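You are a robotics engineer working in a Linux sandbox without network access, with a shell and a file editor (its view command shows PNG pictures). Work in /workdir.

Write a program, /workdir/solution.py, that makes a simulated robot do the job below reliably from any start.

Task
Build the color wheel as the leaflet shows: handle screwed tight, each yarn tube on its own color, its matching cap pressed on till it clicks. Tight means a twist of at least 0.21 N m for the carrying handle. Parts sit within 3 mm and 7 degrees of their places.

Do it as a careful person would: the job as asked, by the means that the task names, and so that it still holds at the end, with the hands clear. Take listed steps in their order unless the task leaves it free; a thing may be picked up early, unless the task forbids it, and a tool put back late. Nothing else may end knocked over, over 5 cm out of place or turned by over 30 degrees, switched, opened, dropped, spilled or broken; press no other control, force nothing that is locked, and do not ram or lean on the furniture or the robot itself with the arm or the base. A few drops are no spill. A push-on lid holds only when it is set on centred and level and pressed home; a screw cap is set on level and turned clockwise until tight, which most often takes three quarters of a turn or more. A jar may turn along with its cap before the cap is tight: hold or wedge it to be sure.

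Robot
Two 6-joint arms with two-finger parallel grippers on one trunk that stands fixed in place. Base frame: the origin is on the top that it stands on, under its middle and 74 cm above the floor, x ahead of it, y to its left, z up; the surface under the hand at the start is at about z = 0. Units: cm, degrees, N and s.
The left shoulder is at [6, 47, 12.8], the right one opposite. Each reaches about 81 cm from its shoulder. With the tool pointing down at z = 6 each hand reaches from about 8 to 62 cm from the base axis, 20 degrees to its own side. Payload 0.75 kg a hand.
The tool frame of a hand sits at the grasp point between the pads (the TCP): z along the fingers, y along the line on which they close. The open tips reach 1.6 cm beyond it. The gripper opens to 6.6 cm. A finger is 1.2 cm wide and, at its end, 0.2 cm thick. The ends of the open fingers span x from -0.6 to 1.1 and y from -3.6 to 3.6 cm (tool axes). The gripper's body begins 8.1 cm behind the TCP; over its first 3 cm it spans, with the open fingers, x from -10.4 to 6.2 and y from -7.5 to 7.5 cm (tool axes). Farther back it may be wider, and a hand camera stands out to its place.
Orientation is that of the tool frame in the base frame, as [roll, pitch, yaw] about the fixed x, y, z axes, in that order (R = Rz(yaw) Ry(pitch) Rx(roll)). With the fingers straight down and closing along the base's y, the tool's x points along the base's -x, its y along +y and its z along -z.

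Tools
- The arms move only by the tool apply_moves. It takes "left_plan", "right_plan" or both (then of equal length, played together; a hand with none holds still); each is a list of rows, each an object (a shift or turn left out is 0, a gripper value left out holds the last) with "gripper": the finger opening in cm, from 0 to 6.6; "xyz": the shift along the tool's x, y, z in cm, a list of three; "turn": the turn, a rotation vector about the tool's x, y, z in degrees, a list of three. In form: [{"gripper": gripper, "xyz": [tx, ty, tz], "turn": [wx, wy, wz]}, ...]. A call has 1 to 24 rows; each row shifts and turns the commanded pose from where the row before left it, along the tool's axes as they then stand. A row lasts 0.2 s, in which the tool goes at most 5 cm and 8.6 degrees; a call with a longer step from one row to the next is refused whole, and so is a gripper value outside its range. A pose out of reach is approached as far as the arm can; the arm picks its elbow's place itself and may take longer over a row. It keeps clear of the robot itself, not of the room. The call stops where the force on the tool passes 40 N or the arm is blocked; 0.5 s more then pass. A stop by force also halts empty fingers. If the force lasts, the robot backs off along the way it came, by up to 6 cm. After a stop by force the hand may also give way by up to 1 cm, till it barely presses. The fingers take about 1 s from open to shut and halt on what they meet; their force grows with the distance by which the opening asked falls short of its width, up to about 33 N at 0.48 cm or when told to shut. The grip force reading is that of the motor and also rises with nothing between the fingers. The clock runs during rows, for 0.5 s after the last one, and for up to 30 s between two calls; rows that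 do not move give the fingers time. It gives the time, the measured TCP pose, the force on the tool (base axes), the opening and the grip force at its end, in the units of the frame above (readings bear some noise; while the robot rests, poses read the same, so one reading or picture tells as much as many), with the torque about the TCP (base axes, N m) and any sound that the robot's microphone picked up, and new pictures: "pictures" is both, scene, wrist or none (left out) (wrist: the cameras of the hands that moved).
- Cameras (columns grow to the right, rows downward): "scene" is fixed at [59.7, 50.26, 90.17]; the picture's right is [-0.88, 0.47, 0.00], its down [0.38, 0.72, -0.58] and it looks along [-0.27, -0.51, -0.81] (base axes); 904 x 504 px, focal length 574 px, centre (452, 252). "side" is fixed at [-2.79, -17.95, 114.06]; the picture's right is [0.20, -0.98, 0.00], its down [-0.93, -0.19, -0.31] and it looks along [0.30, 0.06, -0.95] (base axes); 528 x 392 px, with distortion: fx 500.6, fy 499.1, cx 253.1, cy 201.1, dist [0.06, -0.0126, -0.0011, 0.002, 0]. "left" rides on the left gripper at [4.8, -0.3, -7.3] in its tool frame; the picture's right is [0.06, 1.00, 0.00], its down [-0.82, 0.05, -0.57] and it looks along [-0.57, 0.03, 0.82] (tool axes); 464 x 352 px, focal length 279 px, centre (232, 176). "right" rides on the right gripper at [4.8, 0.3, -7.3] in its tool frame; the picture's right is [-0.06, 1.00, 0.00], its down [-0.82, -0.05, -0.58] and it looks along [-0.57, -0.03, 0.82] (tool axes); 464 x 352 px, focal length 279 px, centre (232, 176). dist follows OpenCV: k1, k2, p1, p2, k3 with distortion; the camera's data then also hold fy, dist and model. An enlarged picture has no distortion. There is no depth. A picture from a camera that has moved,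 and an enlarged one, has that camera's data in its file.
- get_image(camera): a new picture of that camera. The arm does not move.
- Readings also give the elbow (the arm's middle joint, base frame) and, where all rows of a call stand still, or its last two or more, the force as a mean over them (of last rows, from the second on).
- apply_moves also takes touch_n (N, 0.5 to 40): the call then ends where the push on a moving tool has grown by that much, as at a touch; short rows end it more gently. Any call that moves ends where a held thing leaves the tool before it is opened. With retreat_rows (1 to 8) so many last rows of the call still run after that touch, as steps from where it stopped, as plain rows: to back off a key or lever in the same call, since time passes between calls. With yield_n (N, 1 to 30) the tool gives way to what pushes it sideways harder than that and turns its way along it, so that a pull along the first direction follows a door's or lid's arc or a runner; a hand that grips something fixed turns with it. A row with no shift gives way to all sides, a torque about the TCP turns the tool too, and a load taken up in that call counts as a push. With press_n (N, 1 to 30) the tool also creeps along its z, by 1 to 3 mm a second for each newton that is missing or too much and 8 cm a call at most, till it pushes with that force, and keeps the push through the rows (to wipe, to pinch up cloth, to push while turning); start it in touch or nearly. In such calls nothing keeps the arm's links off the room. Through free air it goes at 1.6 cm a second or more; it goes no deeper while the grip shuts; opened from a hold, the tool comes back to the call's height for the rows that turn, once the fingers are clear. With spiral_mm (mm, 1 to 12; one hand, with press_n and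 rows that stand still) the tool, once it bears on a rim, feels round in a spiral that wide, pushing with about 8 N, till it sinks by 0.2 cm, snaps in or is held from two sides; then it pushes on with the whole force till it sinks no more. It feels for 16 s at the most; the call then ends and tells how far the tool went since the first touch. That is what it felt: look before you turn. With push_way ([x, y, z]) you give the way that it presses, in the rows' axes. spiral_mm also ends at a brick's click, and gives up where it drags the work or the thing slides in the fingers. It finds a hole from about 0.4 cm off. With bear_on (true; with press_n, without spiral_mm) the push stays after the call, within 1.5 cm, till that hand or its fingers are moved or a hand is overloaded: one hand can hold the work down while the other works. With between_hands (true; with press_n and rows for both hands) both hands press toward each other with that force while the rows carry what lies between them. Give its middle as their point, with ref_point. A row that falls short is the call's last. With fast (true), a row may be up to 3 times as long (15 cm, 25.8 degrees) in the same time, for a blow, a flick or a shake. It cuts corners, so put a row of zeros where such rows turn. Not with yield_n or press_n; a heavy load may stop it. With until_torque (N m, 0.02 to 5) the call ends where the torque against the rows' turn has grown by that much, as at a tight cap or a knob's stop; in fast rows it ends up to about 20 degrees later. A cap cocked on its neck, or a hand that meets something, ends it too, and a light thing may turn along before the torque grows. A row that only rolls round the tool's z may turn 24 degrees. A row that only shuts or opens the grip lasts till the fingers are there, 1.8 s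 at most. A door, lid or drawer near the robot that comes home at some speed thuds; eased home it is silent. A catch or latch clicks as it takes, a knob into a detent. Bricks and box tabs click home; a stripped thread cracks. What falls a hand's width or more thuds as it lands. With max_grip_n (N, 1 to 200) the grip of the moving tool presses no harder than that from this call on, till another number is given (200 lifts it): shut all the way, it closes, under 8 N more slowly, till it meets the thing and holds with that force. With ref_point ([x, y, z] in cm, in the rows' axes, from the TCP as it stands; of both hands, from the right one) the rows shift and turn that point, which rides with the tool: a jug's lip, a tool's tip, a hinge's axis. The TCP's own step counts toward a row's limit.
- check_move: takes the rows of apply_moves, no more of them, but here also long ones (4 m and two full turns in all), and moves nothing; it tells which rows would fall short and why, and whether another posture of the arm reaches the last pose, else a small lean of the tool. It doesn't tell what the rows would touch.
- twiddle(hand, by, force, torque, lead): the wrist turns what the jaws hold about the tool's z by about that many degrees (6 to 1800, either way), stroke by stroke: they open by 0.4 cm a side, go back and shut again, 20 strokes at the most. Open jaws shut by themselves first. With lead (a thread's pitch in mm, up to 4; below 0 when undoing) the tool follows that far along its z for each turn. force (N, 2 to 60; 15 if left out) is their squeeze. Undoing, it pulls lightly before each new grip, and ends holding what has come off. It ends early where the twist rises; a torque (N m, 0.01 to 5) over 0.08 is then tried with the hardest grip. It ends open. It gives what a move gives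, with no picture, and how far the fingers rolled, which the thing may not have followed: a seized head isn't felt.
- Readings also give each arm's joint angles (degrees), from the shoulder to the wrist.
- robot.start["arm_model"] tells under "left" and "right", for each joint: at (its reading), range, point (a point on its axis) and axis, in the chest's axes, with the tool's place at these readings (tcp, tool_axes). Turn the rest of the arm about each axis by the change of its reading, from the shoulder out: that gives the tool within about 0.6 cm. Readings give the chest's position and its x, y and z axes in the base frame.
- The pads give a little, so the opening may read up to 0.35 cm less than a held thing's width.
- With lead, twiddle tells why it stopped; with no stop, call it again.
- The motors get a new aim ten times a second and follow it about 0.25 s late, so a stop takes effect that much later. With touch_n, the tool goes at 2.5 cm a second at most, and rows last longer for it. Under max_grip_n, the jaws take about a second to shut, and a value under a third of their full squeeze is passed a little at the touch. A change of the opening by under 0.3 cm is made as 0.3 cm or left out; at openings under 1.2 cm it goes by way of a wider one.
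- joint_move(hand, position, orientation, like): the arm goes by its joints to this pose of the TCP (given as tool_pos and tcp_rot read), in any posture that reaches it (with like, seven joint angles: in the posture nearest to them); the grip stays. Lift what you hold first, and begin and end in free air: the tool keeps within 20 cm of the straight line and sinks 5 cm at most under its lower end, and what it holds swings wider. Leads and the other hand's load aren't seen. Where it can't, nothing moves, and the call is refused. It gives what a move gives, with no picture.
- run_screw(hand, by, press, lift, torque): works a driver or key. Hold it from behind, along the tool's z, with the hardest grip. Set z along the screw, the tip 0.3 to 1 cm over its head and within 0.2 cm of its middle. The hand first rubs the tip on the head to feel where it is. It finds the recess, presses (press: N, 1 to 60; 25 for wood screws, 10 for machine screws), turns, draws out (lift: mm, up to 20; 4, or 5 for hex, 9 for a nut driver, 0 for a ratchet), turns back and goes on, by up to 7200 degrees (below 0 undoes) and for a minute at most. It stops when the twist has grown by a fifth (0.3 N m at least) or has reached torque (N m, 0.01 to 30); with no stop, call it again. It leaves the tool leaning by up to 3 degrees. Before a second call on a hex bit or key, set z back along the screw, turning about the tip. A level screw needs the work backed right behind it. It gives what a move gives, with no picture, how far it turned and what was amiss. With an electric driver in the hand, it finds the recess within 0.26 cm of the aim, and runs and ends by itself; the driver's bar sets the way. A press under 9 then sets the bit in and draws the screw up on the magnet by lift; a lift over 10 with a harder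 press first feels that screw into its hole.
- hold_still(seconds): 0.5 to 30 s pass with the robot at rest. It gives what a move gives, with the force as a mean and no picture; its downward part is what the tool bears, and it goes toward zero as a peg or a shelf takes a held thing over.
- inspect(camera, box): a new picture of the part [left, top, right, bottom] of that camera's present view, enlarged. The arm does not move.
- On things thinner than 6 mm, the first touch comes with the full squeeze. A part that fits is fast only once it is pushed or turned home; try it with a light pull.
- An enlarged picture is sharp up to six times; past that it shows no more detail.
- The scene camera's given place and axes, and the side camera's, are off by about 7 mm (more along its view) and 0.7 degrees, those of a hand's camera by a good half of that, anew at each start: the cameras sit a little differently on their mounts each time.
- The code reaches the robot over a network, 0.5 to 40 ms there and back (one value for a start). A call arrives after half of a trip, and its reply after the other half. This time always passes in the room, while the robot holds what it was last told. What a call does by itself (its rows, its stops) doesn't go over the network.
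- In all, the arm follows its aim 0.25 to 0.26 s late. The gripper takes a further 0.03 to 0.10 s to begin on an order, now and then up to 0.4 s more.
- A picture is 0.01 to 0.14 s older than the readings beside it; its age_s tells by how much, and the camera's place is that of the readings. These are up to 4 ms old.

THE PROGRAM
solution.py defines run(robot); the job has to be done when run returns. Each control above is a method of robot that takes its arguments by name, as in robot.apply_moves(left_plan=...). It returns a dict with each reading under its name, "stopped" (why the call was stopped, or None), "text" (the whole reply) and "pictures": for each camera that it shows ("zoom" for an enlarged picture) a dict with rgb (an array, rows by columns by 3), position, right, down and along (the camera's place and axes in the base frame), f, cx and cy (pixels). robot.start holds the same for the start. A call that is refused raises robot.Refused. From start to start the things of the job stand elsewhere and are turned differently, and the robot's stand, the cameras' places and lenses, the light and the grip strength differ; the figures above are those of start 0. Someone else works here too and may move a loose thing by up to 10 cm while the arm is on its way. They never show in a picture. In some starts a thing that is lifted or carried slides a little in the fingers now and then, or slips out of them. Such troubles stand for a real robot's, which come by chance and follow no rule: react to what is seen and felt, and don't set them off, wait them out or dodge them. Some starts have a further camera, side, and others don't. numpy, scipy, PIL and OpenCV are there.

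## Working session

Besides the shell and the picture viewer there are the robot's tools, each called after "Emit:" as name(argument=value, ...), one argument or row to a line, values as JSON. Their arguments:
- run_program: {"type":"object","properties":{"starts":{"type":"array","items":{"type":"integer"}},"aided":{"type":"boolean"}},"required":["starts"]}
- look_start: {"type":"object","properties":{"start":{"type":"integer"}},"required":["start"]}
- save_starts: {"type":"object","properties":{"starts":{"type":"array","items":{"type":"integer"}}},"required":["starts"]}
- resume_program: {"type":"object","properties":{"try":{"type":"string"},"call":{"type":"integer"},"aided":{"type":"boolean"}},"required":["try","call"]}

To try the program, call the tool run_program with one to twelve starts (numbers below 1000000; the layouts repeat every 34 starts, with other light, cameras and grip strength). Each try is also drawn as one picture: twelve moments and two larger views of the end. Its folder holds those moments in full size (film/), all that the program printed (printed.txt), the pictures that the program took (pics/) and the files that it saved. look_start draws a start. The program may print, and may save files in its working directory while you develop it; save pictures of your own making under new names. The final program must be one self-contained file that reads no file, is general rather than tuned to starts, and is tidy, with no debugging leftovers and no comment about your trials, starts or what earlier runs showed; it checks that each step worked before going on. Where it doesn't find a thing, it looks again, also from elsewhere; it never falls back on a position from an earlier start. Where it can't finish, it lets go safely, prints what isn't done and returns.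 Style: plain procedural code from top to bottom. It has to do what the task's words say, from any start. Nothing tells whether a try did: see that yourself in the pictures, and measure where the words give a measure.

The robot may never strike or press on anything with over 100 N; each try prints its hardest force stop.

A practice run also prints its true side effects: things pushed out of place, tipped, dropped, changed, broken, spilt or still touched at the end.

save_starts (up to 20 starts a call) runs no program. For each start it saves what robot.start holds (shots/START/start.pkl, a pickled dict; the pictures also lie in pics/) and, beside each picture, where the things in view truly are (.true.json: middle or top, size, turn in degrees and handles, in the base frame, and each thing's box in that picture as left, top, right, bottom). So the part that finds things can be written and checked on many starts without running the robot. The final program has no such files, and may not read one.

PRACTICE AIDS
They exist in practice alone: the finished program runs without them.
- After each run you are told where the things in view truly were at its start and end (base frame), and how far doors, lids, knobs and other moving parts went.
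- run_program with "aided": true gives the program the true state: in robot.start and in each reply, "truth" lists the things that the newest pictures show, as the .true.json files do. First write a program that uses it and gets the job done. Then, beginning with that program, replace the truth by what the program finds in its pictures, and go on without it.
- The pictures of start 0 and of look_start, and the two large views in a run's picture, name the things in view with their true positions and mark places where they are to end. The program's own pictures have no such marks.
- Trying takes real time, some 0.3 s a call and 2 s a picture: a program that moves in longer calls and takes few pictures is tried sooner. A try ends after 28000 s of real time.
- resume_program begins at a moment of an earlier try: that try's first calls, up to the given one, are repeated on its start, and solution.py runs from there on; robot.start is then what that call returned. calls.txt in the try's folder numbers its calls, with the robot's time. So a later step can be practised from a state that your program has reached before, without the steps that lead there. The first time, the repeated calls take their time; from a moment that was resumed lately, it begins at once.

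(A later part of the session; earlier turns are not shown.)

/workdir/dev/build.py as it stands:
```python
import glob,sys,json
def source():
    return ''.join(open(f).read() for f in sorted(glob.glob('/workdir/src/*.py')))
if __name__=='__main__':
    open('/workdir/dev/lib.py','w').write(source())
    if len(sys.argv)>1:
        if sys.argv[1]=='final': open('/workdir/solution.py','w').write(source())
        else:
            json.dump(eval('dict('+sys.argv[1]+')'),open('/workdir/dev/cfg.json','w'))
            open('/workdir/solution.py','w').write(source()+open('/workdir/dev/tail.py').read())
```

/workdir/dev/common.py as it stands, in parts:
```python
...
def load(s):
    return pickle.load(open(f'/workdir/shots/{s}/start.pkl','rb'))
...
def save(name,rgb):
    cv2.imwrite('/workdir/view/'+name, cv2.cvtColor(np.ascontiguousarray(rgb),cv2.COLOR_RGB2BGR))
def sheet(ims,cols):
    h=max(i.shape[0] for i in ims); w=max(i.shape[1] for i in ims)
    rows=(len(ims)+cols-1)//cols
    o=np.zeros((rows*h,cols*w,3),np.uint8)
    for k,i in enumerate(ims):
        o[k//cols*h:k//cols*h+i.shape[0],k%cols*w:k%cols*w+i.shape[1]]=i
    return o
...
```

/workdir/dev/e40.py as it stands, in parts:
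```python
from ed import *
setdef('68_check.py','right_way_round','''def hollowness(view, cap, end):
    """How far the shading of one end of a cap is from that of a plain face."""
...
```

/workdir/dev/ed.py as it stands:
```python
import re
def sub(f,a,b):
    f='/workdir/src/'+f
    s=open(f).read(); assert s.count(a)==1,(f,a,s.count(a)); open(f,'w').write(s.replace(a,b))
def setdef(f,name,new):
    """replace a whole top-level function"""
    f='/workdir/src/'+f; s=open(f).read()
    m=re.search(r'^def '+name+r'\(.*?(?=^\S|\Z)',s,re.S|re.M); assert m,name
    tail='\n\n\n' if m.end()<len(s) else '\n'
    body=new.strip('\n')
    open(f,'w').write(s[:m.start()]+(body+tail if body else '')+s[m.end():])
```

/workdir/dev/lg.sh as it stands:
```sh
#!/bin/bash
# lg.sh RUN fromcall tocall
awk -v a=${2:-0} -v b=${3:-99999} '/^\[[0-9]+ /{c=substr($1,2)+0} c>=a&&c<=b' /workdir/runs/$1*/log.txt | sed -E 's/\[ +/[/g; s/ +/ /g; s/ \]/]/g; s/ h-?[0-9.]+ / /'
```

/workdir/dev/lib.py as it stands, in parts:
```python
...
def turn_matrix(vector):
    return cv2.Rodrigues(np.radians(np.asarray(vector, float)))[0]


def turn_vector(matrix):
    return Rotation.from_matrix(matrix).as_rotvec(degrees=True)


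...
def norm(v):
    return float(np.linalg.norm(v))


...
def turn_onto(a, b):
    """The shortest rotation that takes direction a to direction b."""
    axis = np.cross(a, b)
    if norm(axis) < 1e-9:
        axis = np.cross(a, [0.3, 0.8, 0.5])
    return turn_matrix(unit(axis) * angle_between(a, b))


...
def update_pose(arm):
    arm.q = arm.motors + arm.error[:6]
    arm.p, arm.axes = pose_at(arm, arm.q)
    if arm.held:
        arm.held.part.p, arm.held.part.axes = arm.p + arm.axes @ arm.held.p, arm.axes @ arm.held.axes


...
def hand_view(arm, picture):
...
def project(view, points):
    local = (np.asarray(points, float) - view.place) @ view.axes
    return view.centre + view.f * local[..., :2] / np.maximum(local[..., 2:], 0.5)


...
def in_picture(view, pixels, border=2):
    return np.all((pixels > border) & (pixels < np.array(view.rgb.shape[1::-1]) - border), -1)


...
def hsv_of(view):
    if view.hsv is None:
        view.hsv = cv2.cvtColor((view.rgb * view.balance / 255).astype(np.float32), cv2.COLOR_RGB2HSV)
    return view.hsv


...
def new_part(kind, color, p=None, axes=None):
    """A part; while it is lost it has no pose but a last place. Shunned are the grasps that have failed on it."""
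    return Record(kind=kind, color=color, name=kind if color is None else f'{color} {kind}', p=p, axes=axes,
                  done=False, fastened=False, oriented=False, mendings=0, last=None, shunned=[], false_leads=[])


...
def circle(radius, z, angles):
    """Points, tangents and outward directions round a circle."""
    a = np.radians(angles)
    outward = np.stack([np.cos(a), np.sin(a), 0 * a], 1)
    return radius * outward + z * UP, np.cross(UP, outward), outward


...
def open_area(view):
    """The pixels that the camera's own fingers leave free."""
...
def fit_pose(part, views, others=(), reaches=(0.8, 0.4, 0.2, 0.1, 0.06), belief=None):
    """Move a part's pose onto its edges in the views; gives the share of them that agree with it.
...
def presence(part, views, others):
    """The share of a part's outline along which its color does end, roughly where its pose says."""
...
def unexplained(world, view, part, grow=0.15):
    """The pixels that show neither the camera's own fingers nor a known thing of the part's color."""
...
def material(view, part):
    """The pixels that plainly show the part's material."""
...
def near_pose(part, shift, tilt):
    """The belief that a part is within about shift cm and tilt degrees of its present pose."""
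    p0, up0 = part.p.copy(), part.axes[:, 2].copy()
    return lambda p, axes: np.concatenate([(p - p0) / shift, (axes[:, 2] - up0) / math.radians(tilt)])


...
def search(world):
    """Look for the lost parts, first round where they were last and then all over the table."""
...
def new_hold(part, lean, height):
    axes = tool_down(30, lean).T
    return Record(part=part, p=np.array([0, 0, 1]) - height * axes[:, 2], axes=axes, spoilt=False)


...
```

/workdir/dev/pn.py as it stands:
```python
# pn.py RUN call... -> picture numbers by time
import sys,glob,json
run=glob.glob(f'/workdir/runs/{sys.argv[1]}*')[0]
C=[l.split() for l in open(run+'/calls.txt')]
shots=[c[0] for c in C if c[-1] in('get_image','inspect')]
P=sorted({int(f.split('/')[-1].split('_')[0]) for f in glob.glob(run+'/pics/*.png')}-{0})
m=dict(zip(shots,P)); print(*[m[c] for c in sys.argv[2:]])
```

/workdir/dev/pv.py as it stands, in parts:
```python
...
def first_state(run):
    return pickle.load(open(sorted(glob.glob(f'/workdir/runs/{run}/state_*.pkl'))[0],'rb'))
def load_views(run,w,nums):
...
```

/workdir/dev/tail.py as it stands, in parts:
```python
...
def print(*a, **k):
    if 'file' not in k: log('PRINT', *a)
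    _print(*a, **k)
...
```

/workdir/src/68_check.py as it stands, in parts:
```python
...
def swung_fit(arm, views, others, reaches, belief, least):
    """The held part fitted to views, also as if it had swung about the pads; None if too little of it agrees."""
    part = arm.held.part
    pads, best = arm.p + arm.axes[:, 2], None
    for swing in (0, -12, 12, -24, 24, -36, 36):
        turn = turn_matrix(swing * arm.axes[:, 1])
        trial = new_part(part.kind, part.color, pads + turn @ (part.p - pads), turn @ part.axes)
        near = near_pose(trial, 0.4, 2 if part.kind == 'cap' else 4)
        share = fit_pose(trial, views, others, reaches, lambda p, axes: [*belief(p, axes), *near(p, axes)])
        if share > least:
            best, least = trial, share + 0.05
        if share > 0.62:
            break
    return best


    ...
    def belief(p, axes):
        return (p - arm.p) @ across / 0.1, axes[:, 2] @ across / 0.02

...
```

```bash
cd /workdir; cat src/65_find.py
```

```text
# ---------------------------------------------------------------- finding things

def outline(corners):
    """Points along a run of straight edges round a flat face, and the ways out of it."""
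    corners = np.array(corners, float)
    points = np.concatenate([np.linspace(a, b, 12)[1:-1] for a, b in zip(corners, corners[1:])])
    normal = np.cross(corners[1] - corners[0], corners[2] - corners[1])
    return points, np.repeat(unit(np.cross(np.diff(corners, axis=0), normal)), 10, 0)


BOARD_OUTLINE = outline([[x, y, 0.8] for x, y in ((13.5, 13.9), (-13.5, 13.9), (-13.5, -13.9), (13.5, -13.9), (13.5, 13.9))])
LEAFLET_OUTLINE = outline([[x, y, x * 1.73] for x, y in ((4, 21.1), (0.2, 21.1), (0.2, -21.1), (4, -21.1))])


def find_white_sheet(views, edges, low, high):
    """Place and axes of a white thing with this outline, standing between two corners; or None."""
    points, outward = edges
    images = [np.where(cv2.erode(open_area(view), np.ones((7, 7))) > 0,
                       np.log(cv2.blur(view.rgb.min(2).astype(np.float32), (3, 3)) + 10), np.nan) for view in views]

    def contrast(places, yaw, offset):
        total, count = 0, 0
        for view, image in zip(views, images):
            inner, outer = (sample(image, project(view, places[:, None] + (points + d * outward) @ rot_z(yaw).T),
                                   outside=np.nan) for d in (-offset, offset))
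            total = total + np.nansum(np.clip(inner - outer, -0.1, 0.25), 1)
            count = count + np.isfinite(inner - outer).sum(1)
        return total / (count + len(points))

    yaws = np.arange(-12, 13, 4.)
    for step in (1.6, 0.6, 0.2):
        xs, ys = np.meshgrid(*(np.arange(a, b + 0.01, step) for a, b in zip(low, high)))
        places = np.stack([xs.ravel(), ys.ravel(), 0 * xs.ravel()], 1)
        scores = np.array([contrast(places, yaw, max(0.8 * step, 0.3)) for yaw in yaws])
        i, j = np.unravel_index(scores.argmax(), scores.shape)
        place, yaw = places[j], yaws[i]
        low, high, yaws = place[:2] - 1.125 * step, place[:2] + 1.125 * step, yaw + np.arange(-3, 4) * step * 0.7
    return (place, rot_z(yaw)) if scores.max() > 0.05 else None


def find_fixtures(world, views):
    """Replace the cautious guesses about the table with the boards and the leaflet as they stand."""
    world.fixtures = [thing for thing in world.fixtures if thing.kind != 'unseen things']
    world.fixtures.append(fixture('wheel', at_height(world.wheel, 0)))
    for kinds, low, high in ((('board', 'racks'), (24, 8), (44, 52)), (('board', 'pegs'), (24, -52), (44, -8))):
        pose = find_white_sheet(views, BOARD_OUTLINE, low, high)
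        world.fixtures += [fixture(kind, *pose) for kind in kinds if pose]
    pose = find_white_sheet(views, LEAFLET_OUTLINE, (46, -16), (60, 16))
    if pose:
        world.fixtures = [thing for thing in world.fixtures if thing.kind != 'unseen leaflet']
        world.fixtures.append(fixture('leaflet', pose[0], pose[1] @ rot_y(30)))


def cover(image, view, points):
    """Blank the part of an image that shows the body round these points."""
    deepest = points[np.argmax(points @ view.axes[:, 2])]
    points = np.vstack(np.linspace(points, deepest, 16))
    ahead = points[(points - view.place) @ view.axes[:, 2] > 1]
    if len(ahead):
        cv2.fillConvexPoly(image, cv2.convexHull(np.round(project(view, ahead)).astype(np.int32)), 0)


def body_points(part, grow=0.0):
    """For each of a part's cylinders, points round its two rims."""
    return [part.p + np.vstack([circle(radius + grow, z, np.arange(0, 360, 30))[0] for z in (low - grow, high + grow)])
            @ part.axes.T for radius, low, high in BODY[part.kind]]


def unexplained(world, view, part, grow=0.15):
    """The pixels that show neither the camera's own fingers nor a known thing of the part's color."""
    free = cv2.erode(open_area(view), np.ones((5, 5)))
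    for other in neighbours(world, part):
        alike = other.color == part.color and 'plate' not in (part.kind, other.kind)
        brass = other.kind == 'handle' and part.color in ('orange', 'yellow')
        for points in body_points(other, grow) if alike or brass else ():
            cover(free, view, points)
    for k, color in enumerate(COLORS):
        if color == part.color:
            arc = circle(WHEEL_RADIUS, 0, np.linspace(-33, 33, 7) - 60 * k)[0]
            cover(free, view, on_wheel(world.wheel, np.vstack([arc, 0.28 * arc])))
    return free


def material(view, part):
    """The pixels that plainly show the part's material."""
    saturation = hsv_of(view)[..., 1]
    if part.color in ('red', 'orange', 'yellow'):
        return (likeness(view, part) > 0.4) & (saturation > 0.43)
    if part.color:
        return likeness(view, part) > 0.22
    return (likeness(view, part) > 0.42) & (saturation < (0.52 if part.kind == 'plate' else 0.25))


def layers_for(world, views, part):
    """For each view the pixels of the part's material, and those that tell whether the part is there."""
    layers = []
    for view in views:
        image, telling = material(view, part).astype(np.uint8), unexplained(world, view, part)
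        if world.plate.done:
            beside_plate = np.ones_like(image)
            cover(beside_plate, view, body_points(world.plate)[0])
            telling &= beside_plate | image
        layers.append((view, image.astype(np.float32), telling))
    return layers


PLATE_LEVEL = 5.3
SHAPES = {'tube': (1.08, 4.15), 'cap': (1.55, 0.78), 'spacer': (1.5, 2.1), 'handle': (1.38, 3.3), 'plate': (8.7, 0.3)}
INSIDE = np.array([[a, b, 0, 0] for a in np.linspace(-0.9, 0.9, 10) for b in np.linspace(-0.8, 0.8, 5)])
STENCIL = np.vstack([INSIDE, [[a, b, 0, b] for a in np.linspace(-0.9, 0.9, 6) for b in (-1, 1)],
                     [[a, b, a, 0] for a in (-1, 1) for b in (-0.7, 0, 0.7)]])


def silhouette_match(kind, layers, centres, ups):
    """How well cylinders in these poses fill the part's color and end where it ends, up to 1."""
    radius, half = SHAPES[kind]
    inner = len(INSIDE)
    gained, seen = np.zeros(len(centres)), np.zeros(len(centres))
    for view, image, free in layers:
        sight = unit(centres - view.place)
        across = unit(np.cross(ups, sight) + 1e-6)
        cos = np.minimum(np.abs((ups * sight).sum(1)), 1)[:, None]
        reach = half * np.sqrt(1 - cos ** 2) + radius * cos * np.sqrt(1 - STENCIL[:, 1] ** 2)
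        length, width = STENCIL[:, 0] * reach + 0.7 * STENCIL[:, 2], STENCIL[:, 1] * radius + 0.7 * STENCIL[:, 3]
        points = centres[:, None] + length[..., None] * np.cross(sight, across)[:, None] + width[:, None] * across[:, None]
        pixels = project(view, points)
        weight = np.minimum(1, 35 / np.linalg.norm(centres - view.place, axis=1)) ** 2 * (sight @ view.axes[:, 2] > 0.3)
        valid = sample(free, pixels, True, 0) * weight[:, None]
        values = sample(image, pixels) * valid
        gained += values[:, :inner].mean(1) - 1.3 * values[:, inner:].mean(1)
        seen += valid[:, :inner].mean(1)
    return gained / (seen + 0.4)


def over_plate(world, points):
    return world.plate.done & (points[..., 2] > PLATE_LEVEL) & (np.hypot(*(points - world.wheel).T[:2]) < 9)


def unlikeliness(world, kind, centres, ups):
    """A penalty for cylinders in these poses that lean, float above whatever is under them or sink into it."""
    radius, half = SHAPES[kind]
    rise = np.abs(ups[:, 2])
    lowest = centres[:, 2] - half * rise - radius * np.sqrt(np.maximum(1 - rise ** 2, 0))
    lowest -= PLATE_LEVEL * over_plate(world, centres)
    inside = [-gaps_to(thing, centres) for thing in world.fixtures if thing.kind in ('leaflet', 'arm base', 'pole')]
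    leaning = rise < 0.9 if kind == 'cap' else (rise > 0.35) & (rise < 0.98)
    return (0.1 * leaning + 0.2 * np.clip(lowest - 1.3, 0, 1.5) + 0.4 * np.maximum(-0.3 - lowest, 0)
            + 0.6 * np.clip(np.max(inside, 0) + 0.6, 0, 2))


def pose_scores(world, kind, layers, centres, ups):
    return silhouette_match(kind, layers, centres, ups) - unlikeliness(world, kind, centres, ups)


def blob_poses(world, kind, layers):
    """Resting poses that would put a part on some patch of its color."""
    radius, half = SHAPES[kind]
    rests = [(1.8, UP)] if kind == 'plate' else [(0.6 + half, UP)] + [(0.5 + radius, direction(a)) for a in range(0, 180, 20)]
    rests += [(4.2, unit(direction(a) + UP)) for a in range(0, 360, 30)] if kind == 'tube' else []
    centres, ups = [], []
    for view, image, free in layers:
        _, _, stats, middles = cv2.connectedComponentsWithStats((image * free).astype(np.uint8))
        for area, middle in zip(stats[1:, cv2.CC_STAT_AREA], middles[1:] + 0.5):
            spot = on_level(view, middle, 2)
            size = area * (norm(spot - view.place) / view.f) ** 2 / (4 * radius * max(radius, half))
            if 0.15 < size < 3.5 and 2 < spot[0] < 68 and -68 < spot[1] < 63 - radius:
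                for ground in (0, PLATE_LEVEL)[:1 + over_plate(world, on_level(view, middle, 7))]:
                    centres += [on_level(view, middle, ground + z) for z, _ in rests]
                    ups += [up for _, up in rests]
    return np.array(centres), np.array(ups)


def best_silhouette(world, part, layers, false_leads):
    """The pose in which the part best explains the views, and its score."""
    centres, ups = blob_poses(world, part.kind, layers)
    if len(centres) == 0:
        return None, 0
    for spread in (1.2, 0.8, 0.5, 0.25, 0):
        scores = pose_scores(world, part.kind, layers, centres, ups)
        scores -= sum(0.12 * (cdist(centres, [lead])[:, 0] < 3) for lead in false_leads)
        order = np.argsort(-scores)
        _, distinct = np.unique(np.round(np.hstack([centres / 3, np.abs(ups[:, 2:])])[order]), axis=0, return_index=True)
        best = np.repeat(order[np.sort(distinct)[:12]], 24)
        noise = world.rng.normal(0, spread, (2, len(best), 3)) * (np.arange(len(best)) % 24 > 0)[:, None]
        centres = centres[best] + noise[0] * ([1.5, 1.5, 0.1] if part.kind == 'plate' else [0.6, 0.6, 0.3])
        ups = unit(ups[best] + 0.12 * noise[1] * (ups[best, 2:] < 1))
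    return new_part(part.kind, part.color, centres[0], axes_along(ups[0] * np.sign(ups[0][2] + 1e-6))), scores.max()


def clearest(views, part, count):
    ring = part.p + SHAPES[part.kind][0] * circle(1, 0, np.arange(0, 360, 45))[0]
    worth = [sample(open_area(view), project(view, ring), True, 0).mean() / norm(view.place - part.p)
             * (unit(part.p - view.place) @ view.axes[:, 2] > 0.3) for view in views]
    return [views[k] for k in np.argsort(worth)[::-1][:count] if worth[k] > 0]


def plate_heading(plate, views):
    """The turn about the plate's axis that puts its holes where the wood is missing."""
    def wood(angle):
        holes = plate.p + circle(RING_CIRCLE, PLATE_FACE, angle + np.arange(0, 360, 60))[0] @ plate.axes.T
        return sum((sample(likeness(view, plate), project(view, holes)) - 1)
                   @ sample(open_area(view), project(view, holes), True, 0) for view in views)
    return min(range(0, 60, 4), key=wood)


def neighbours(world, part):
    return [other for other in world.parts if other is not part and other.p is not None]


def flipped(part):
    return Record(**{**vars(part), 'axes': part.axes * [1, -1, -1]})


def near_pose(part, shift, tilt):
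    """The belief that a part is within about shift cm and tilt degrees of its present pose."""
    p0, up0 = part.p.copy(), part.axes[:, 2].copy()
    return lambda p, axes: np.concatenate([(p - p0) / shift, (axes[:, 2] - up0) / math.radians(tilt)])


def resting_axes(world, cap):
    """How a cap with its top up rests where it is: flat, or tipped outward over the rim of a board."""
    for board in (thing for thing in world.fixtures if thing.kind == 'board'):
        local = ((cap.p - board.p) @ board.axes)[:2]
        beyond = np.maximum(np.abs(local) - [12, 12.4], 0)
        if 1.75 < norm(beyond) < 3.5:
            outward = board.axes[:, :2] @ (unit(beyond) * np.sign(local))
            return axes_along(UP + outward * np.interp(norm(beyond), (2, 3), (0.55, 0.32)))
    return np.eye(3)


def confirmed(world, guess, views):
    """The guessed part, fitted to the clearest views; None if they do not bear it out."""
    clear, others = clearest(views, guess, 5), neighbours(world, guess)
    if guess.kind == 'plate':
        guess.axes = guess.axes @ rot_z(plate_heading(guess, clear))
    trials = [Record(**vars(guess))] + [flipped(guess)] * (guess.kind == 'handle')
    shares = [fit_pose(trial, clear, others, (0.8, 0.4, 0.2), near_pose(trial, 1, 12)) for trial in trials]
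    best = trials[np.argmax(shares)]
    if max(shares) < 0.2 or presence(best, clear, others) < 0.25:
        return None
    if best.kind == 'cap' and best.axes[2, 2] > 0.6:
        best.axes = resting_axes(world, best)
    elif best.kind != 'plate' and abs(best.axes[2, 2]) > 0.93:
        best.axes = np.diag([1, *np.sign(best.axes[[2, 2], 2])])
    return best


def locate(world, part, views):
    """Give a part the pose that the views bear out best, if they bear out any."""
    layers, false_leads = layers_for(world, views, part), list(part.false_leads)
    for _ in range(3):
        guess, score = best_silhouette(world, part, layers, false_leads)
        if score < 0.3:
            return
        found = confirmed(world, guess, views)
        if found:
            part.p, part.axes = found.p, found.axes
            return
        false_leads.append(guess.p)


def credibility(world, part, views):
    """How well a part's pose agrees with the views, by its silhouette and by its edges."""
    silhouette = pose_scores(world, part.kind, layers_for(world, views, part), part.p[None], part.axes.T[2:])[0]
    return silhouette + presence(part, clearest(views, part, 5), neighbours(world, part))


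def detect(world, parts, views):
    """Look for parts all over the views; those that may pass for each other are tried in either order."""
    for part in parts:
        part.p, part.oriented = None, False
    for color in (None, *COLORS):
        alike, outcomes = [part for part in parts if part.color == color], []
        for order in (alike, alike[::-1])[:len(alike)]:
            for part in order:
                part.p = None
            for part in order:
                locate(world, part, views)
            score = sum(credibility(world, part, views) for part in alike if part.p is not None)
            outcomes.append((score, [(part, part.p, part.axes) for part in alike]))
        for part, p, axes in max(outcomes, key=lambda outcome: outcome[0])[1] if alike else ():
            part.p, part.axes = p, axes
```

```bash
cd /workdir/runs; python - <<'E'
import re,glob,numpy as np
rows=[]
for f in sorted(glob.glob('03[2-9]*/log.txt')+glob.glob('04*/log.txt')):
    prev=''
    for l in open(f):
        if 'turned in the' in l: prev+='T'
        m=re.search(r'\[(\d+) .*inhand (.*?) \[.*up\[(.*?)\] .* t(\d+) sh([\d.]+) d\[(.*?)\] ([\d.]+)',l)
        if m:
            up=np.array(m[3].split(),float); est=np.degrees(np.arccos(min(1,up[2]/np.linalg.norm(up))))
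            rows.append((f[:12],int(m[1]),m[2],round(est,1),int(m[4]),float(m[5]),float(m[7]),prev)); prev=''
        if 'gauge' in l: prev=''
print(len(rows))
for kind in ('tube','cap','handle','spacer','plate'):
    R=[r for r in rows if kind in r[2]]
    if R: print(kind,len(R),'err',np.percentile([abs(r[3]-r[4]) for r in R],[50,90,100]),'share',np.percentile([r[5] for r in R],[0,10,50]),'corr',np.percentile([r[6] for r in R],[50,90,100]))
for r in rows:
    if r[7] or abs(r[3]-r[4])>5 or r[6]>5: print(r)
E
grep -c "turned in" 03[2-9]*/log.txt 04*/log.txt | grep -v ":0"
```

```text
193
tube 111 err [ 1.2  3.3 21.9] share [0.41 0.78 0.9 ] corr [0.9 3.8 8.1]
cap 41 err [  0.6   4.4 134.2] share [0.52 0.71 0.84] corr [0.4 1.2 4.5]
handle 33 err [  1.6   5.7 165.1] share [0.   0.56 0.7 ] corr [1.6  3.16 8.  ]
spacer 8 err [173.7  179.04 179.6 ] share [0.68  0.694 0.81 ] corr [0.7  3.87 5.9 ]
('032_start109', 527, 'blue tube', np.float64(89.5), 82, 0.76, 0.5, '')
('032_start109', 548, 'blue tube', np.float64(5.4), 1, 0.95, 5.8, '')
('032_start112', 440, 'blue tube', np.float64(4.0), 10, 0.8, 3.9, '')
('032_start122', 520, 'green tube', np.float64(90.7), 85, 0.6, 1.2, '')
('032_start122', 803, 'blue cap', np.float64(4.5), 16, 0.52, 4.5, '')
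('032_start130', 88, 'spacer', np.float64(2.6), 177, 0.7, 2.3, '')
('033_start142', 490, 'green tube', np.float64(90.3), 85, 0.83, 0.5, '')
('033_start148', 99, 'spacer', np.float64(0.5), 179, 0.88, 0.4, '')
('033_start148', 491, 'blue tube', np.float64(4.9), 3, 0.97, 5.1, '')
('033_start150', 78, 'handle', np.float64(1.2), 7, 0.53, 1.1, '')
('033_start150', 96, 'spacer', np.float64(0.4), 180, 0.84, 0.6, '')
('034_start181', 118, 'spacer', np.float64(6.0), 179, 0.84, 5.9, '')
('038_start181', 876, 'green cap', np.float64(22.8), 157, 0.91, 0.9, '')
('039_start221', 916, 'green cap', np.float64(21.9), 18, 0.86, 0.4, 'T')
('039_start223', 281, 'red tube', np.float64(0.3), 22, 0.41, 0.0, '')
('039_start225', 95, 'spacer', np.float64(3.3), 176, 0.68, 3.0, '')
('039_start228', 75, 'handle', np.float64(0.3), 6, 0.65, 0.3, '')
('039_start228', 93, 'spacer', np.float64(0.2), 179, 0.78, 0.4, '')
('039_start228', 344, 'orange tube', np.float64(6.0), 4, 0.95, 5.8, '')
('042_start231', 114, 'handle', np.float64(0.4), 6, 0.63, 0.6, '')
('042_start234', 194, 'handle', np.float64(1.9), 167, 0.65, 2.3, '')
('042_start234', 361, 'handle', np.float64(0.8), 5, 0.0, 1.1, 'T')
('042_start234', 521, 'orange tube', np.float64(5.8), 6, 0.93, 5.9, '')
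('042_start234', 751, 'green tube', np.float64(6.7), 1, 0.89, 6.8, '')
('042_start234', 1019, 'blue cap', np.float64(0.4), 21, 0.65, 0.1, 'TT')
('042_start235', 253, 'red tube', np.float64(8.0), 7, 0.91, 8.1, '')
('042_start235', 420, 'purple tube', np.float64(2.1), 24, 0.54, 2.0, 'T')
('042_start236', 851, 'blue cap', np.float64(0.7), 7, 0.85, 0.1, '')
('042_start237', 286, 'handle', np.float64(86.7), 81, 0.65, 3.2, 'T')
('042_start237', 306, 'handle', np.float64(8.2), 2, 0.71, 8.0, '')
032_start108/log.txt:1
039_start221/log.txt:1
042_start234/log.txt:3
042_start235/log.txt:1
042_start237/log.txt:1
```

```bash
cd /workdir/dev; python - <<'E'
import subprocess,glob,cv2,common as cm
ims=[]
for run,calls in (('042_start235',(416,420)),('042_start234',(357,361,1011,1015))):
    ns=subprocess.check_output(['python','pn.py',run,*map(str,calls)]).split()
    for n,c in zip(ns,calls):
        f=glob.glob(f'/workdir/runs/{run}/pics/{int(n):03d}_*.png')[0]
        im=cv2.imread(f)[:,:,::-1].copy(); cv2.putText(im,str(c),(5,20),0,0.6,(255,0,255),2); ims.append(im)
cm.save('s1.png',cm.sheet(ims,3))
E
```

```text
(no output)
```

View /workdir/view/s1.png

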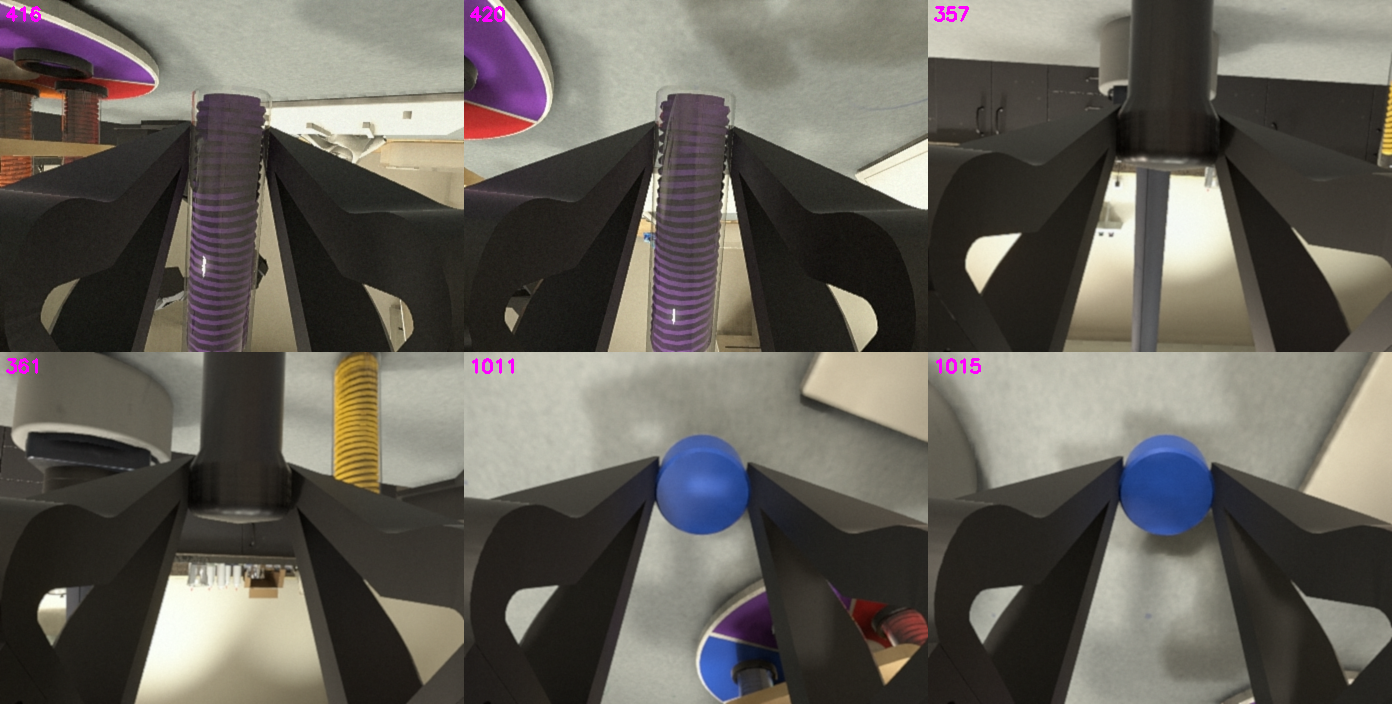

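```bash
cd /workdir/dev; sed -n '/^def hand_view/,/^def /p;/^def look/,/^def /p' ../src/30_camera.py; for a in "039_start223 262 282" "039_start221 900 917" "042_start237 272 287" "042_start234 347 358"; do bash lg.sh $a | grep "take\|grip\|turned\|inhand" | cut -c1-120; done; cat pv.py
```

```text
def hand_view(arm, picture):
    view = as_view(picture)
    axes = Rotation.from_matrix(view.axes @ CAMERA_AXES[arm.name].T).as_matrix()
    motors = inverse(SHOULDER[arm.name], view.place - axes @ CAMERA_PLACE[arm.name], axes, arm.motors)
    view.motors = arm.motors if motors is None else motors
    view.hand, view.given_f, view.width, view.balance = arm.name, view.f, arm.width, arm.balance
    apply_calibration(view, arm.error)
    return view


def look(arm):
def look(arm):
    return hand_view(arm, arm.robot.get_image(camera=arm.name)['pictures'][arm.name])


def project(view, points):
 take right c5.4 lean60 p[49.01 0.87 1.36] w4.9 q[45. 51. 55. 20. 47. 112.] 
[277 412s] grip right 0 -> 2.38
[281 420s] inhand red tube [44.05 -39.97 8.55] up[-0.21 -0.22 57.3] T[43.8, -38.6, 8.3] t22 sh0.41 d[0. 0. 0.] 0.0
[911 1129s] PRINT green cap: the green cap has turned in the fingers
 take held 
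[916 1163s] inhand green cap [12.2 3.97 4.13] up[-0.24 21.33 53.18] T[12.5, 4.2, 4.4] t18 sh0.86 d[-0.06 0.14 0.16] 0.4
 take left c1.1 lean60 p[28.85 8.99 7.82] w5.6 q[-80. 14. 111. 51. 56. 74.] 
[279 342s] grip left 0 -> 3.04
[282 347s] PRINT handle: the handle has turned in the fingers
 take held 
[286 354s] inhand handle [21.97 20.12 4.07] up[-40.03 -40.86 3.32] T[22.3, 19.8, 4.4] t81 sh0.65 d[-0.19 0. 0.3] 3.2
 take left c0.4 lean60 p[47.98 47.9 1.34] w5.6 q[-16. 27. 97. 31. 68. 59.] 
[354 429s] grip left 0 -> 3.06
[357 436s] PRINT handle: the handle has turned in the fingers
from vis import *
import glob,json,sys
def first_state(run):
    return pickle.load(open(sorted(glob.glob(f'/workdir/runs/{run}/state_*.pkl'))[0],'rb'))
def load_views(run,w,nums):
    V=[]
    for n in nums:
        for f in glob.glob(f'/workdir/runs/{run}/pics/{n:03d}_*.png'):
            name=f.split('_')[-1][:-4]
            if name not in('left','right'): continue
            j=json.load(open(f[:-4]+'.json')); j['rgb']=cv2.imread(f)[:,:,::-1].copy()
            arm=w.arms[name=='right']; arm.motors=np.array([0,0,90,0,80,0.]); arm.width=6.6
            v=hand_view(arm,j); v.n=n; V.append(v)
    return V
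```

```bash
cd /workdir/dev; cat > t63.py <<'E'
from lib import *
import lib,pickle,sys,glob,json,subprocess,re,os
np.set_printoptions(precision=2,suppress=True,linewidth=200)
def case(run,call,name,hand,lean,width):
    st=[f for f in sorted(glob.glob(f'/workdir/runs/{run}/state_*.pkl')) if int(f[-8:-4])<call][-1]
    w=pickle.load(open(st,'rb')); arm=w.arms[hand=='right']; part=[p for p in w.parts if p.name==name][0]
    n=int(subprocess.check_output(['python','pn.py',run,str(call)]))
    f=glob.glob(f'/workdir/runs/{run}/pics/{n:03d}_*.png')[0]
    j=json.load(open(f[:-4]+'.json')); j['rgb']=cv2.imread(f)[:,:,::-1].copy()
    arm.width=width; arm.held=None
    for q5 in (0,120,-120):
        arm.motors=np.array([0,0,90,0,80,q5*1.]); v=hand_view(arm,j)
    arm.motors=v.motors; 
    return w,arm,part,v
def trial(arm,part,v,lean,h,reaches=(0.8,0.4,0.2,0.1,0.06)):
    arm.held=new_hold(part,lean,h); update_pose(arm); across=arm.axes[:,1]
    out=[]
    pads=arm.p+arm.axes[:,2]
    for swing in (0,-12,12,-24,24,-36,36):
        turn=turn_matrix(swing*across); t=new_part(part.kind,part.color,pads+turn@(part.p-pads),turn@part.axes)
        near=near_pose(t,0.4,2 if part.kind=='cap' else 4)
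        s=fit_pose(t,[v],(),reaches,lambda p,a:[(p-arm.p)@across/0.1,a[:,2]@across/0.02,*near(p,a)])
        out.append(f'{turn_vector(turn_onto(part.axes[:,2],t.axes[:,2]))@across:.0f}:{s:.2f}/{presence(t,[v],()):.2f}')
    return ' '.join(out)
if __name__=='__main__':
  for run,call,name,hand,lean,h,width in (('042_start235',416,'purple tube','left',60,-2.5,2.37),('042_start235',420,'purple tube','left',60,-2.5,2.37),
    ('042_start234',1011,'blue cap','left',0,.1,2.99),('042_start234',1015,'blue cap','left',0,.1,2.99),('042_start234',357,'handle','left',60,2.4,3.06),
    ('042_start237',282,'handle','left',60,2.4,3.04),('039_start223',281,'red tube','right',60,3.3,2.38),('039_start223',281,'red tube','right',60,-2.5,2.38),('039_start223',281,'red tube','right',60,1.5,2.38)):
    w,arm,part,v=case(run,call,name,hand,lean,width)
    print(run,call,name,h,trial(arm,part,v,lean,h))
E
python t63.py
```

```text
042_start235 416 purple tube -2.5 1:0.47/0.50 -13:0.56/0.60 16:0.53/0.53 -20:0.62/0.65 23:0.52/0.60 -31:0.55/0.64 36:0.56/0.59
042_start235 420 purple tube -2.5 1:0.42/0.46 -12:0.49/0.53 12:0.54/0.57 -21:0.52/0.55 19:0.46/0.52 -33:0.45/0.49 29:0.44/0.60
042_start234 1011 blue cap 0.1 -3:0.67/0.92 -12:0.61/0.94 11:0.43/0.94 -24:0.62/0.93 23:0.00/0.90 -36:0.64/0.93 34:0.00/0.76
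042_start234 1015 blue cap 0.1 -3:0.62/0.94 -12:0.62/0.94 11:0.35/0.94 -24:0.64/0.91 23:0.25/0.87 -36:0.67/0.93 34:0.00/0.70
042_start234 357 handle 2.4 -1:0.40/0.79 -11:0.54/0.76 9:0.00/0.73 -23:0.33/0.75 23:0.50/0.59 -37:0.00/0.61 37:0.00/0.64
042_start237 282 handle 2.4 6:0.70/0.80 -11:0.52/0.79 11:0.55/0.87 -22:0.61/0.69 25:0.37/0.61 -37:0.37/0.64 35:0.00/0.58
039_start223 281 red tube 3.3 0:0.33/0.40 -19:0.54/0.41 18:0.62/0.38 -29:0.43/0.42 26:0.58/0.40 -36:0.36/0.32 35:0.60/0.33
039_start223 281 red tube -2.5 -2:0.45/0.49 -7:0.58/0.58 16:0.50/0.63 -20:0.35/0.46 25:0.88/0.91 -33:0.30/0.44 28:0.84/0.84
039_start223 281 red tube 1.5 5:0.62/0.56 -8:0.42/0.37 12:0.62/0.57 -25:0.41/0.37 23:0.64/0.57 -33:0.32/0.31 33:0.60/0.54
```

```bash
cd /workdir/dev; python - <<'E'
from ed import *
sub('68_check.py','''        share = fit_pose(trial, views, others, reaches, lambda p, axes: [*belief(p, axes), *near(p, axes)])
''','''        share = fit_pose(trial, views, others, reaches, lambda p, axes: [*belief(p, axes), *near(p, axes)])
        share -= 0.2 * (swing != 0)
''')
E
python build.py; cat > t64.py <<'E'
from pv import *
import subprocess,common as cm
run='042_start231'
w=first_state(run); w.setbacks=0
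C=[l.split() for l in open(f'/workdir/runs/{run}/calls.txt')]
calls=[c[0] for c in C if c[-1] in('get_image','inspect') and (int(c[0])<=100 or 680<int(c[0])<=768)]
ns=list(map(int,subprocess.check_output(['python','pn.py',run,*calls]).split()))
part=[p for p in w.parts if p.name=='yellow cap'][0]
P=np.array([21.94,38.5,1.6]); ims=[]
for c,v in zip(calls,load_views(run,w,ns)):
    px=project(v,P)
    if in_picture(v,px,5) and (P-v.place)@v.axes[:,2]>3:
        x,y=px.astype(int); fr=open_area(v)[y,x]
        print(c,px.round(),round(norm(P-v.place)),fr,hsv_of(v)[y,x].round(2),material(v,part)[y,x],unexplained(w,v,part)[y,x])
        if fr: 
            im=np.ascontiguousarray(v.rgb).astype(np.uint8); cv2.circle(im,(x,y),25,(255,0,255),1); cv2.putText(im,c,(5,20),0,0.6,(255,0,255),2); ims.append(im)
cm.save('s1.png',cm.sheet(ims[:9],3))
E
python t64.py; sed -n '/^def survey/,/^def [a-z_]*(.*$/p' ../src/60_start.py; cat ../src/60_start.py | head -75
```

```text
18 [ 56. 300.] 63 0 [30.14  0.15  0.17] False 0
43 [328.  84.] 41 1 [60.64  0.33  0.94] False 1
45 [228. 183.] 40 1 [61.62  0.28  0.99] False 1
47 [302. 168.] 43 1 [59.89  0.24  0.99] False 1
49 [195. 215.] 43 1 [60.9   0.23  1.  ] False 1
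53 [ 67. 140.] 47 0 [19.33  0.07  0.29] False 0
55 [ 90. 285.] 46 0 [60.72  0.29  1.  ] False 0
57 [164. 201.] 42 1 [45.15  0.91  0.81] True 1
59 [169. 292.] 48 1 [61.11  0.19  1.  ] False 1
61 [188. 227.] 43 1 [61.29  0.35  1.  ] False 1
63 [111. 114.] 42 0 [60.8   0.26  0.96] False 0
65 [378. 242.] 42 0 [37.93  0.09  0.21] False 0
75 [263. 150.] 43 1 [59.92  0.33  0.99] False 1
77 [452. 139.] 45 1 [59.92  0.42  0.96] False 1
80 [204. 183.] 40 1 [61.19  0.37  1.  ] False 1
82 [120. 191.] 42 0 [54.48  0.3   0.75] False 0
84 [422.  95.] 76 1 [57.55  0.61  0.99] True 1
92 [210. 257.] 44 1 [60.93  0.23  1.  ] False 1
94 [ 94. 223.] 47 0 [32.07  0.13  0.19] False 0
96 [409. 320.] 51 0 [52.96  0.15  0.18] False 0
98 [353. 163.] 38 0 [24.02  0.16  0.2 ] False 0
100 [359. 154.] 45 0 [4.87 0.04 0.19] False 0
682 [370. 183.] 41 0 [16.27  0.15  0.21] False 0
684 [290. 191.] 46 1 [61.47  0.3   1.  ] False 1
686 [281. 243.] 43 1 [60.5   0.42  1.  ] False 1
696 [313. 244.] 47 1 [58.93  0.47  0.99] False 1
698 [436. 149.] 42 0 [62.03  0.34  0.98] False 0
700 [316. 129.] 45 1 [60.87  0.24  1.  ] False 1
702 [ 83. 122.] 41 0 [60.68  0.31  1.  ] False 0
712 [211. 148.] 39 1 [52.88  0.57  0.99] True 1
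714 [ 79. 196.] 49 0 [21.8   0.12  0.2 ] False 0
716 [338. 139.] 47 0 [28.12  0.18  0.2 ] False 0
718 [264.  42.] 40 1 [59.91  0.3   0.99] False 1
720 [252. 286.] 47 1 [59.91  0.3   0.99] False 1
722 [331. 239.] 47 1 [57.92  0.37  0.96] False 1
724 [ 90. 162.] 47 0 [61.98  0.11  0.16] False 0
726 [153. 236.] 44 1 [58.08  0.39  0.98] False 1
736 [112. 265.] 51 1 [60.64  0.33  0.98] False 1
738 [199. 226.] 42 1 [59.9   0.27  0.99] False 1
740 [245. 171.] 43 1 [59.21  0.34  0.99] False 1
742 [188. 158.] 41 1 [60.62  0.34  1.  ] False 1
744 [ 59. 303.] 70 0 [27.82  0.14  0.11] False 0
754 [234. 239.] 45 1 [60.65  0.32  1.  ] False 1
756 [290. 182.] 42 1 [60.61  0.35  1.  ] False 1
758 [330. 140.] 40 0 [56.47  0.31  0.89] False 0
760 [405. 252.] 43 0 [37.17  0.07  0.13] False 0
762 [299. 261.] 48 1 [54.76  0.42  0.96] False 1
764 [218. 213.] 40 1 [46.84  0.7   0.92] True 1
766 [173. 257.] 44 1 [48.84  0.83  0.98] True 1
def survey(world, count, around=None, earlier=()):
    """Take count views that, with the earlier ones, best cover the table or the part of it round a point."""
    cells = level_grid((33, 0), 60, 4, 3).reshape(-1, 3)
    cells = cells[(cells[:, 0] > 8) & (cells[:, 0] < 58)]
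    need = np.where(cells[:, 1] > 0, 1.5, 1.0) if around is None else np.exp(-cdist(cells, [around])[:, 0] / 8)
    for view in earlier:
        need = need * 0.75 ** coverage(view, cells)
    options, chosen = [], []
    for arm in free_arms(world):
        sample_view = hand_view(arm, arm.first_picture)
        sample_view.width = OPEN
        open_area(sample_view)
        for q in overview_postures(world, arm, 200):
            sample_view.place, sample_view.axes = hand_camera(arm.name, arm.error, q)
            options.append((arm, q, coverage(sample_view, cells)))
    for _ in range(count):
        arm, q, shown = options.pop(int(np.argmax([need @ option[2] for option in options])))
        need = need * 0.45 ** shown
        chosen.append((arm, q))
    views = []
    for arm in world.arms[::-1]:
        postures = [q for owner, q in chosen if owner is arm]
        while postures:
            travel(world, arm, postures.pop(int(np.argmin([norm(q - arm.q) for q in postures]))), OPEN)
            views.append(look(arm))
    return views


# ---------------------------------------------------------------- getting one's bearings

def fixture(kind, p, axes=np.eye(3)):
    return new_part(kind, None, np.array(p, float), axes)


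def new_world(robot):
    left, right = new_arm(robot, 'left'), new_arm(robot, 'right')
    left.other, right.other = right, left
    parts = [new_part(kind, None) for kind in ('spacer', 'plate', 'handle')]
    parts += [new_part(kind, color) for kind in ('tube', 'cap') for color in TUBE_ORDER]
    fixtures = [fixture('pole', (0, 0, 0), rot_y(-17)), fixture('unseen things', (0, 0, 0)),
                fixture('unseen leaflet', (48, 0, 0), rot_y(20))]
    fixtures += [fixture('arm base', at_height(shoulder, 0)) for shoulder in SHOULDER.values()]
    return Record(robot=robot, arms=[left, right], parts=parts, fixtures=fixtures, wheel=None,
                  spacer=parts[0], plate=parts[1], handle=parts[2], strays=[], wheel_lost=False,
                  setbacks=0, rng=np.random.default_rng(0))


def free_arms(world):
    return [arm for arm in world.arms if not arm.held]


def scene_view(world):
    return as_view(world.robot.get_image(camera='scene')['pictures']['scene'])


def rough_wheel(world):
    """The wheel's rough pose, from the first view that shows enough of it."""
    def views():
        yield scene_view(world)
        yield from map(look, world.arms)
        for arm in world.arms:
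            park(world, arm)
        yield scene_view(world)
        yield from survey(world, 4, np.array([28, 0, 0]))

    for view in views():
        wheel, share = spot_wheel(view, (28, 0), 25)
        if share > 0.35:
            return wheel
    raise Trouble('the wheel base is nowhere to be seen')


def calibrate(world):
    """Find the errors of both arms and their cameras from views of the wheel."""
    for arm in world.arms:
        arm.error = np.zeros(len(ERROR_SPREAD))
        update_pose(arm)
    wheel, sightings = rough_wheel(world), []
    for arm in world.arms:
        park(world, arm.other)

        def allowed(q):
            return clearance(world, arm, [q], hand_balls(OPEN))[0] > 3.5

        for q in telling_postures(arm, wheel, 8, allowed):
            travel(world, arm, q)
            view = look(arm)
            match = match_pattern(view, wheel)
            if match:
                sightings.append((view, match[0]))
                wheel = match[1]
    if min(sum(view.hand == arm.name for view, _ in sightings) for arm in world.arms) < 5:
        raise Trouble('too few views showed the wheel')
    world.wheel, misses = solve_calibration(world.arms, sightings, wheel)
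    if max(misses) > 1.5:
        raise Trouble('the views of the wheel do not agree')
    for arm in world.arms:
        arm.balance[:] = white_balance([view for view, _ in sightings if view.hand == arm.name])
    for view, _ in sightings:
        view.hsv = None
    return [view for view, _ in sightings]
```

View /workdir/view/s1.png

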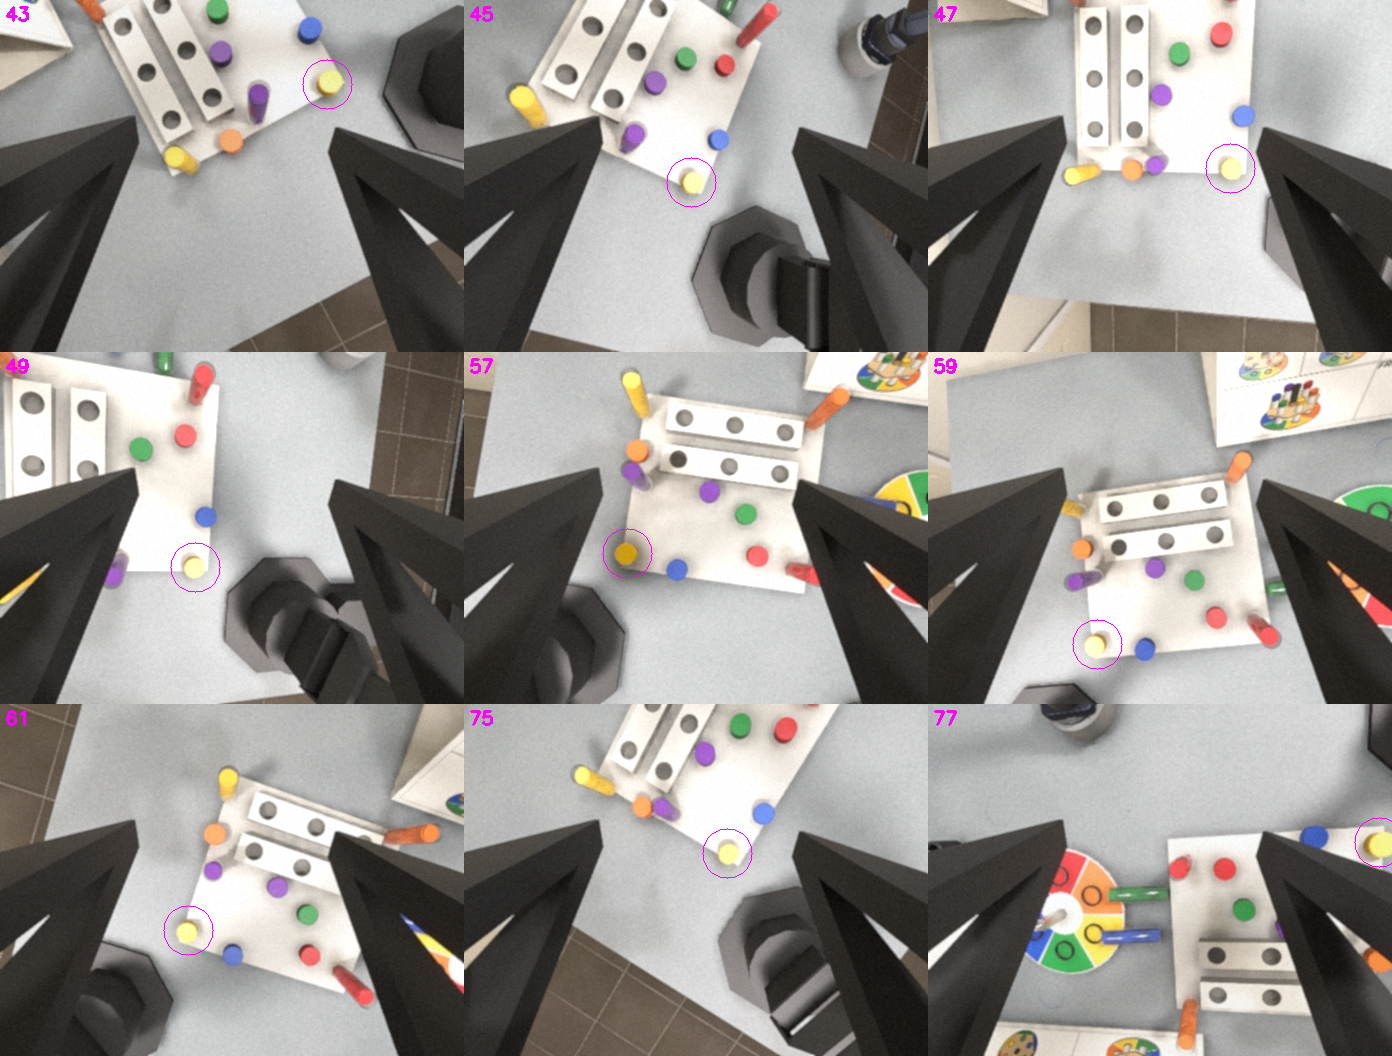

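```bash
cd /workdir/dev; grep -n "HUES\|HUE_WIDTHS" ../src/40_wheel.py | head -3; cat t49.py; sed -n '/^def hsv_of/,/^def /p;/^def white_balance/,/^def /p' ../src/*.py
```

```text
from pv import *
from d1 import tname
import lib,time,re
def report(run,w,V,T):
    t=time.time()
    for p in w.parts: p.false_leads=[]
    detect(w,w.parts,V); o=[]
    E={p.name:p.p-T[tname(p)]['centre'] for p in w.parts if p.p is not None and tname(p) in T}; m=np.median(list(E.values()),0)
    for p in w.parts:
        if p.p is None: o.append(f'{p.name} MISSING'); continue
        if tname(p) not in T: continue
        tilt=angle_between(p.axes[:,2],UP); tt=T[tname(p)]['tilt']; dt=min(abs(tilt-tt),abs(180-tilt-tt))
        if norm(E[p.name]-m)>0.9 or dt>(25 if p.kind=='cap' else 9): o.append(f'{p.name} e{(E[p.name]-m).round(1)} {tilt:.0f}/{tt}')
    print(run,len(V),f'{time.time()-t:.0f}s',*o,sep=' | ',flush=True)
if __name__=='__main__':
  for d in sorted(glob.glob('/workdir/runs/'+sys.argv[1])):
    run=d[14:]; w=first_state(run); n0=int(sorted(glob.glob(d+'/state_*.pkl'))[0][-8:-4])
    V=load_views(run,w,range(2,90))[:26 if run<'034' else 28]
    report(run,w,V,cm.truth(int(run.split('start')[1])%34))
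def hsv_of(view):
    if view.hsv is None:
        view.hsv = cv2.cvtColor((view.rgb * view.balance / 255).astype(np.float32), cv2.COLOR_RGB2HSV)
    return view.hsv


def white_balance(views):
def white_balance(views):
    """Factors for red, green and blue that make the nearly grey pixels of these views grey."""
    pixels = np.concatenate([view.rgb[::4, ::4].reshape(-1, 3) for view in views]).astype(float)
    grey = pixels[(pixels.min(1) > 0.72 * pixels.max(1)) & (pixels.min(1) > 90) & (pixels.max(1) < 250)]
    return np.median(grey.mean(1, keepdims=True) / grey, 0) * [0.99, 1, 1.01]


def smoothed(view):
```

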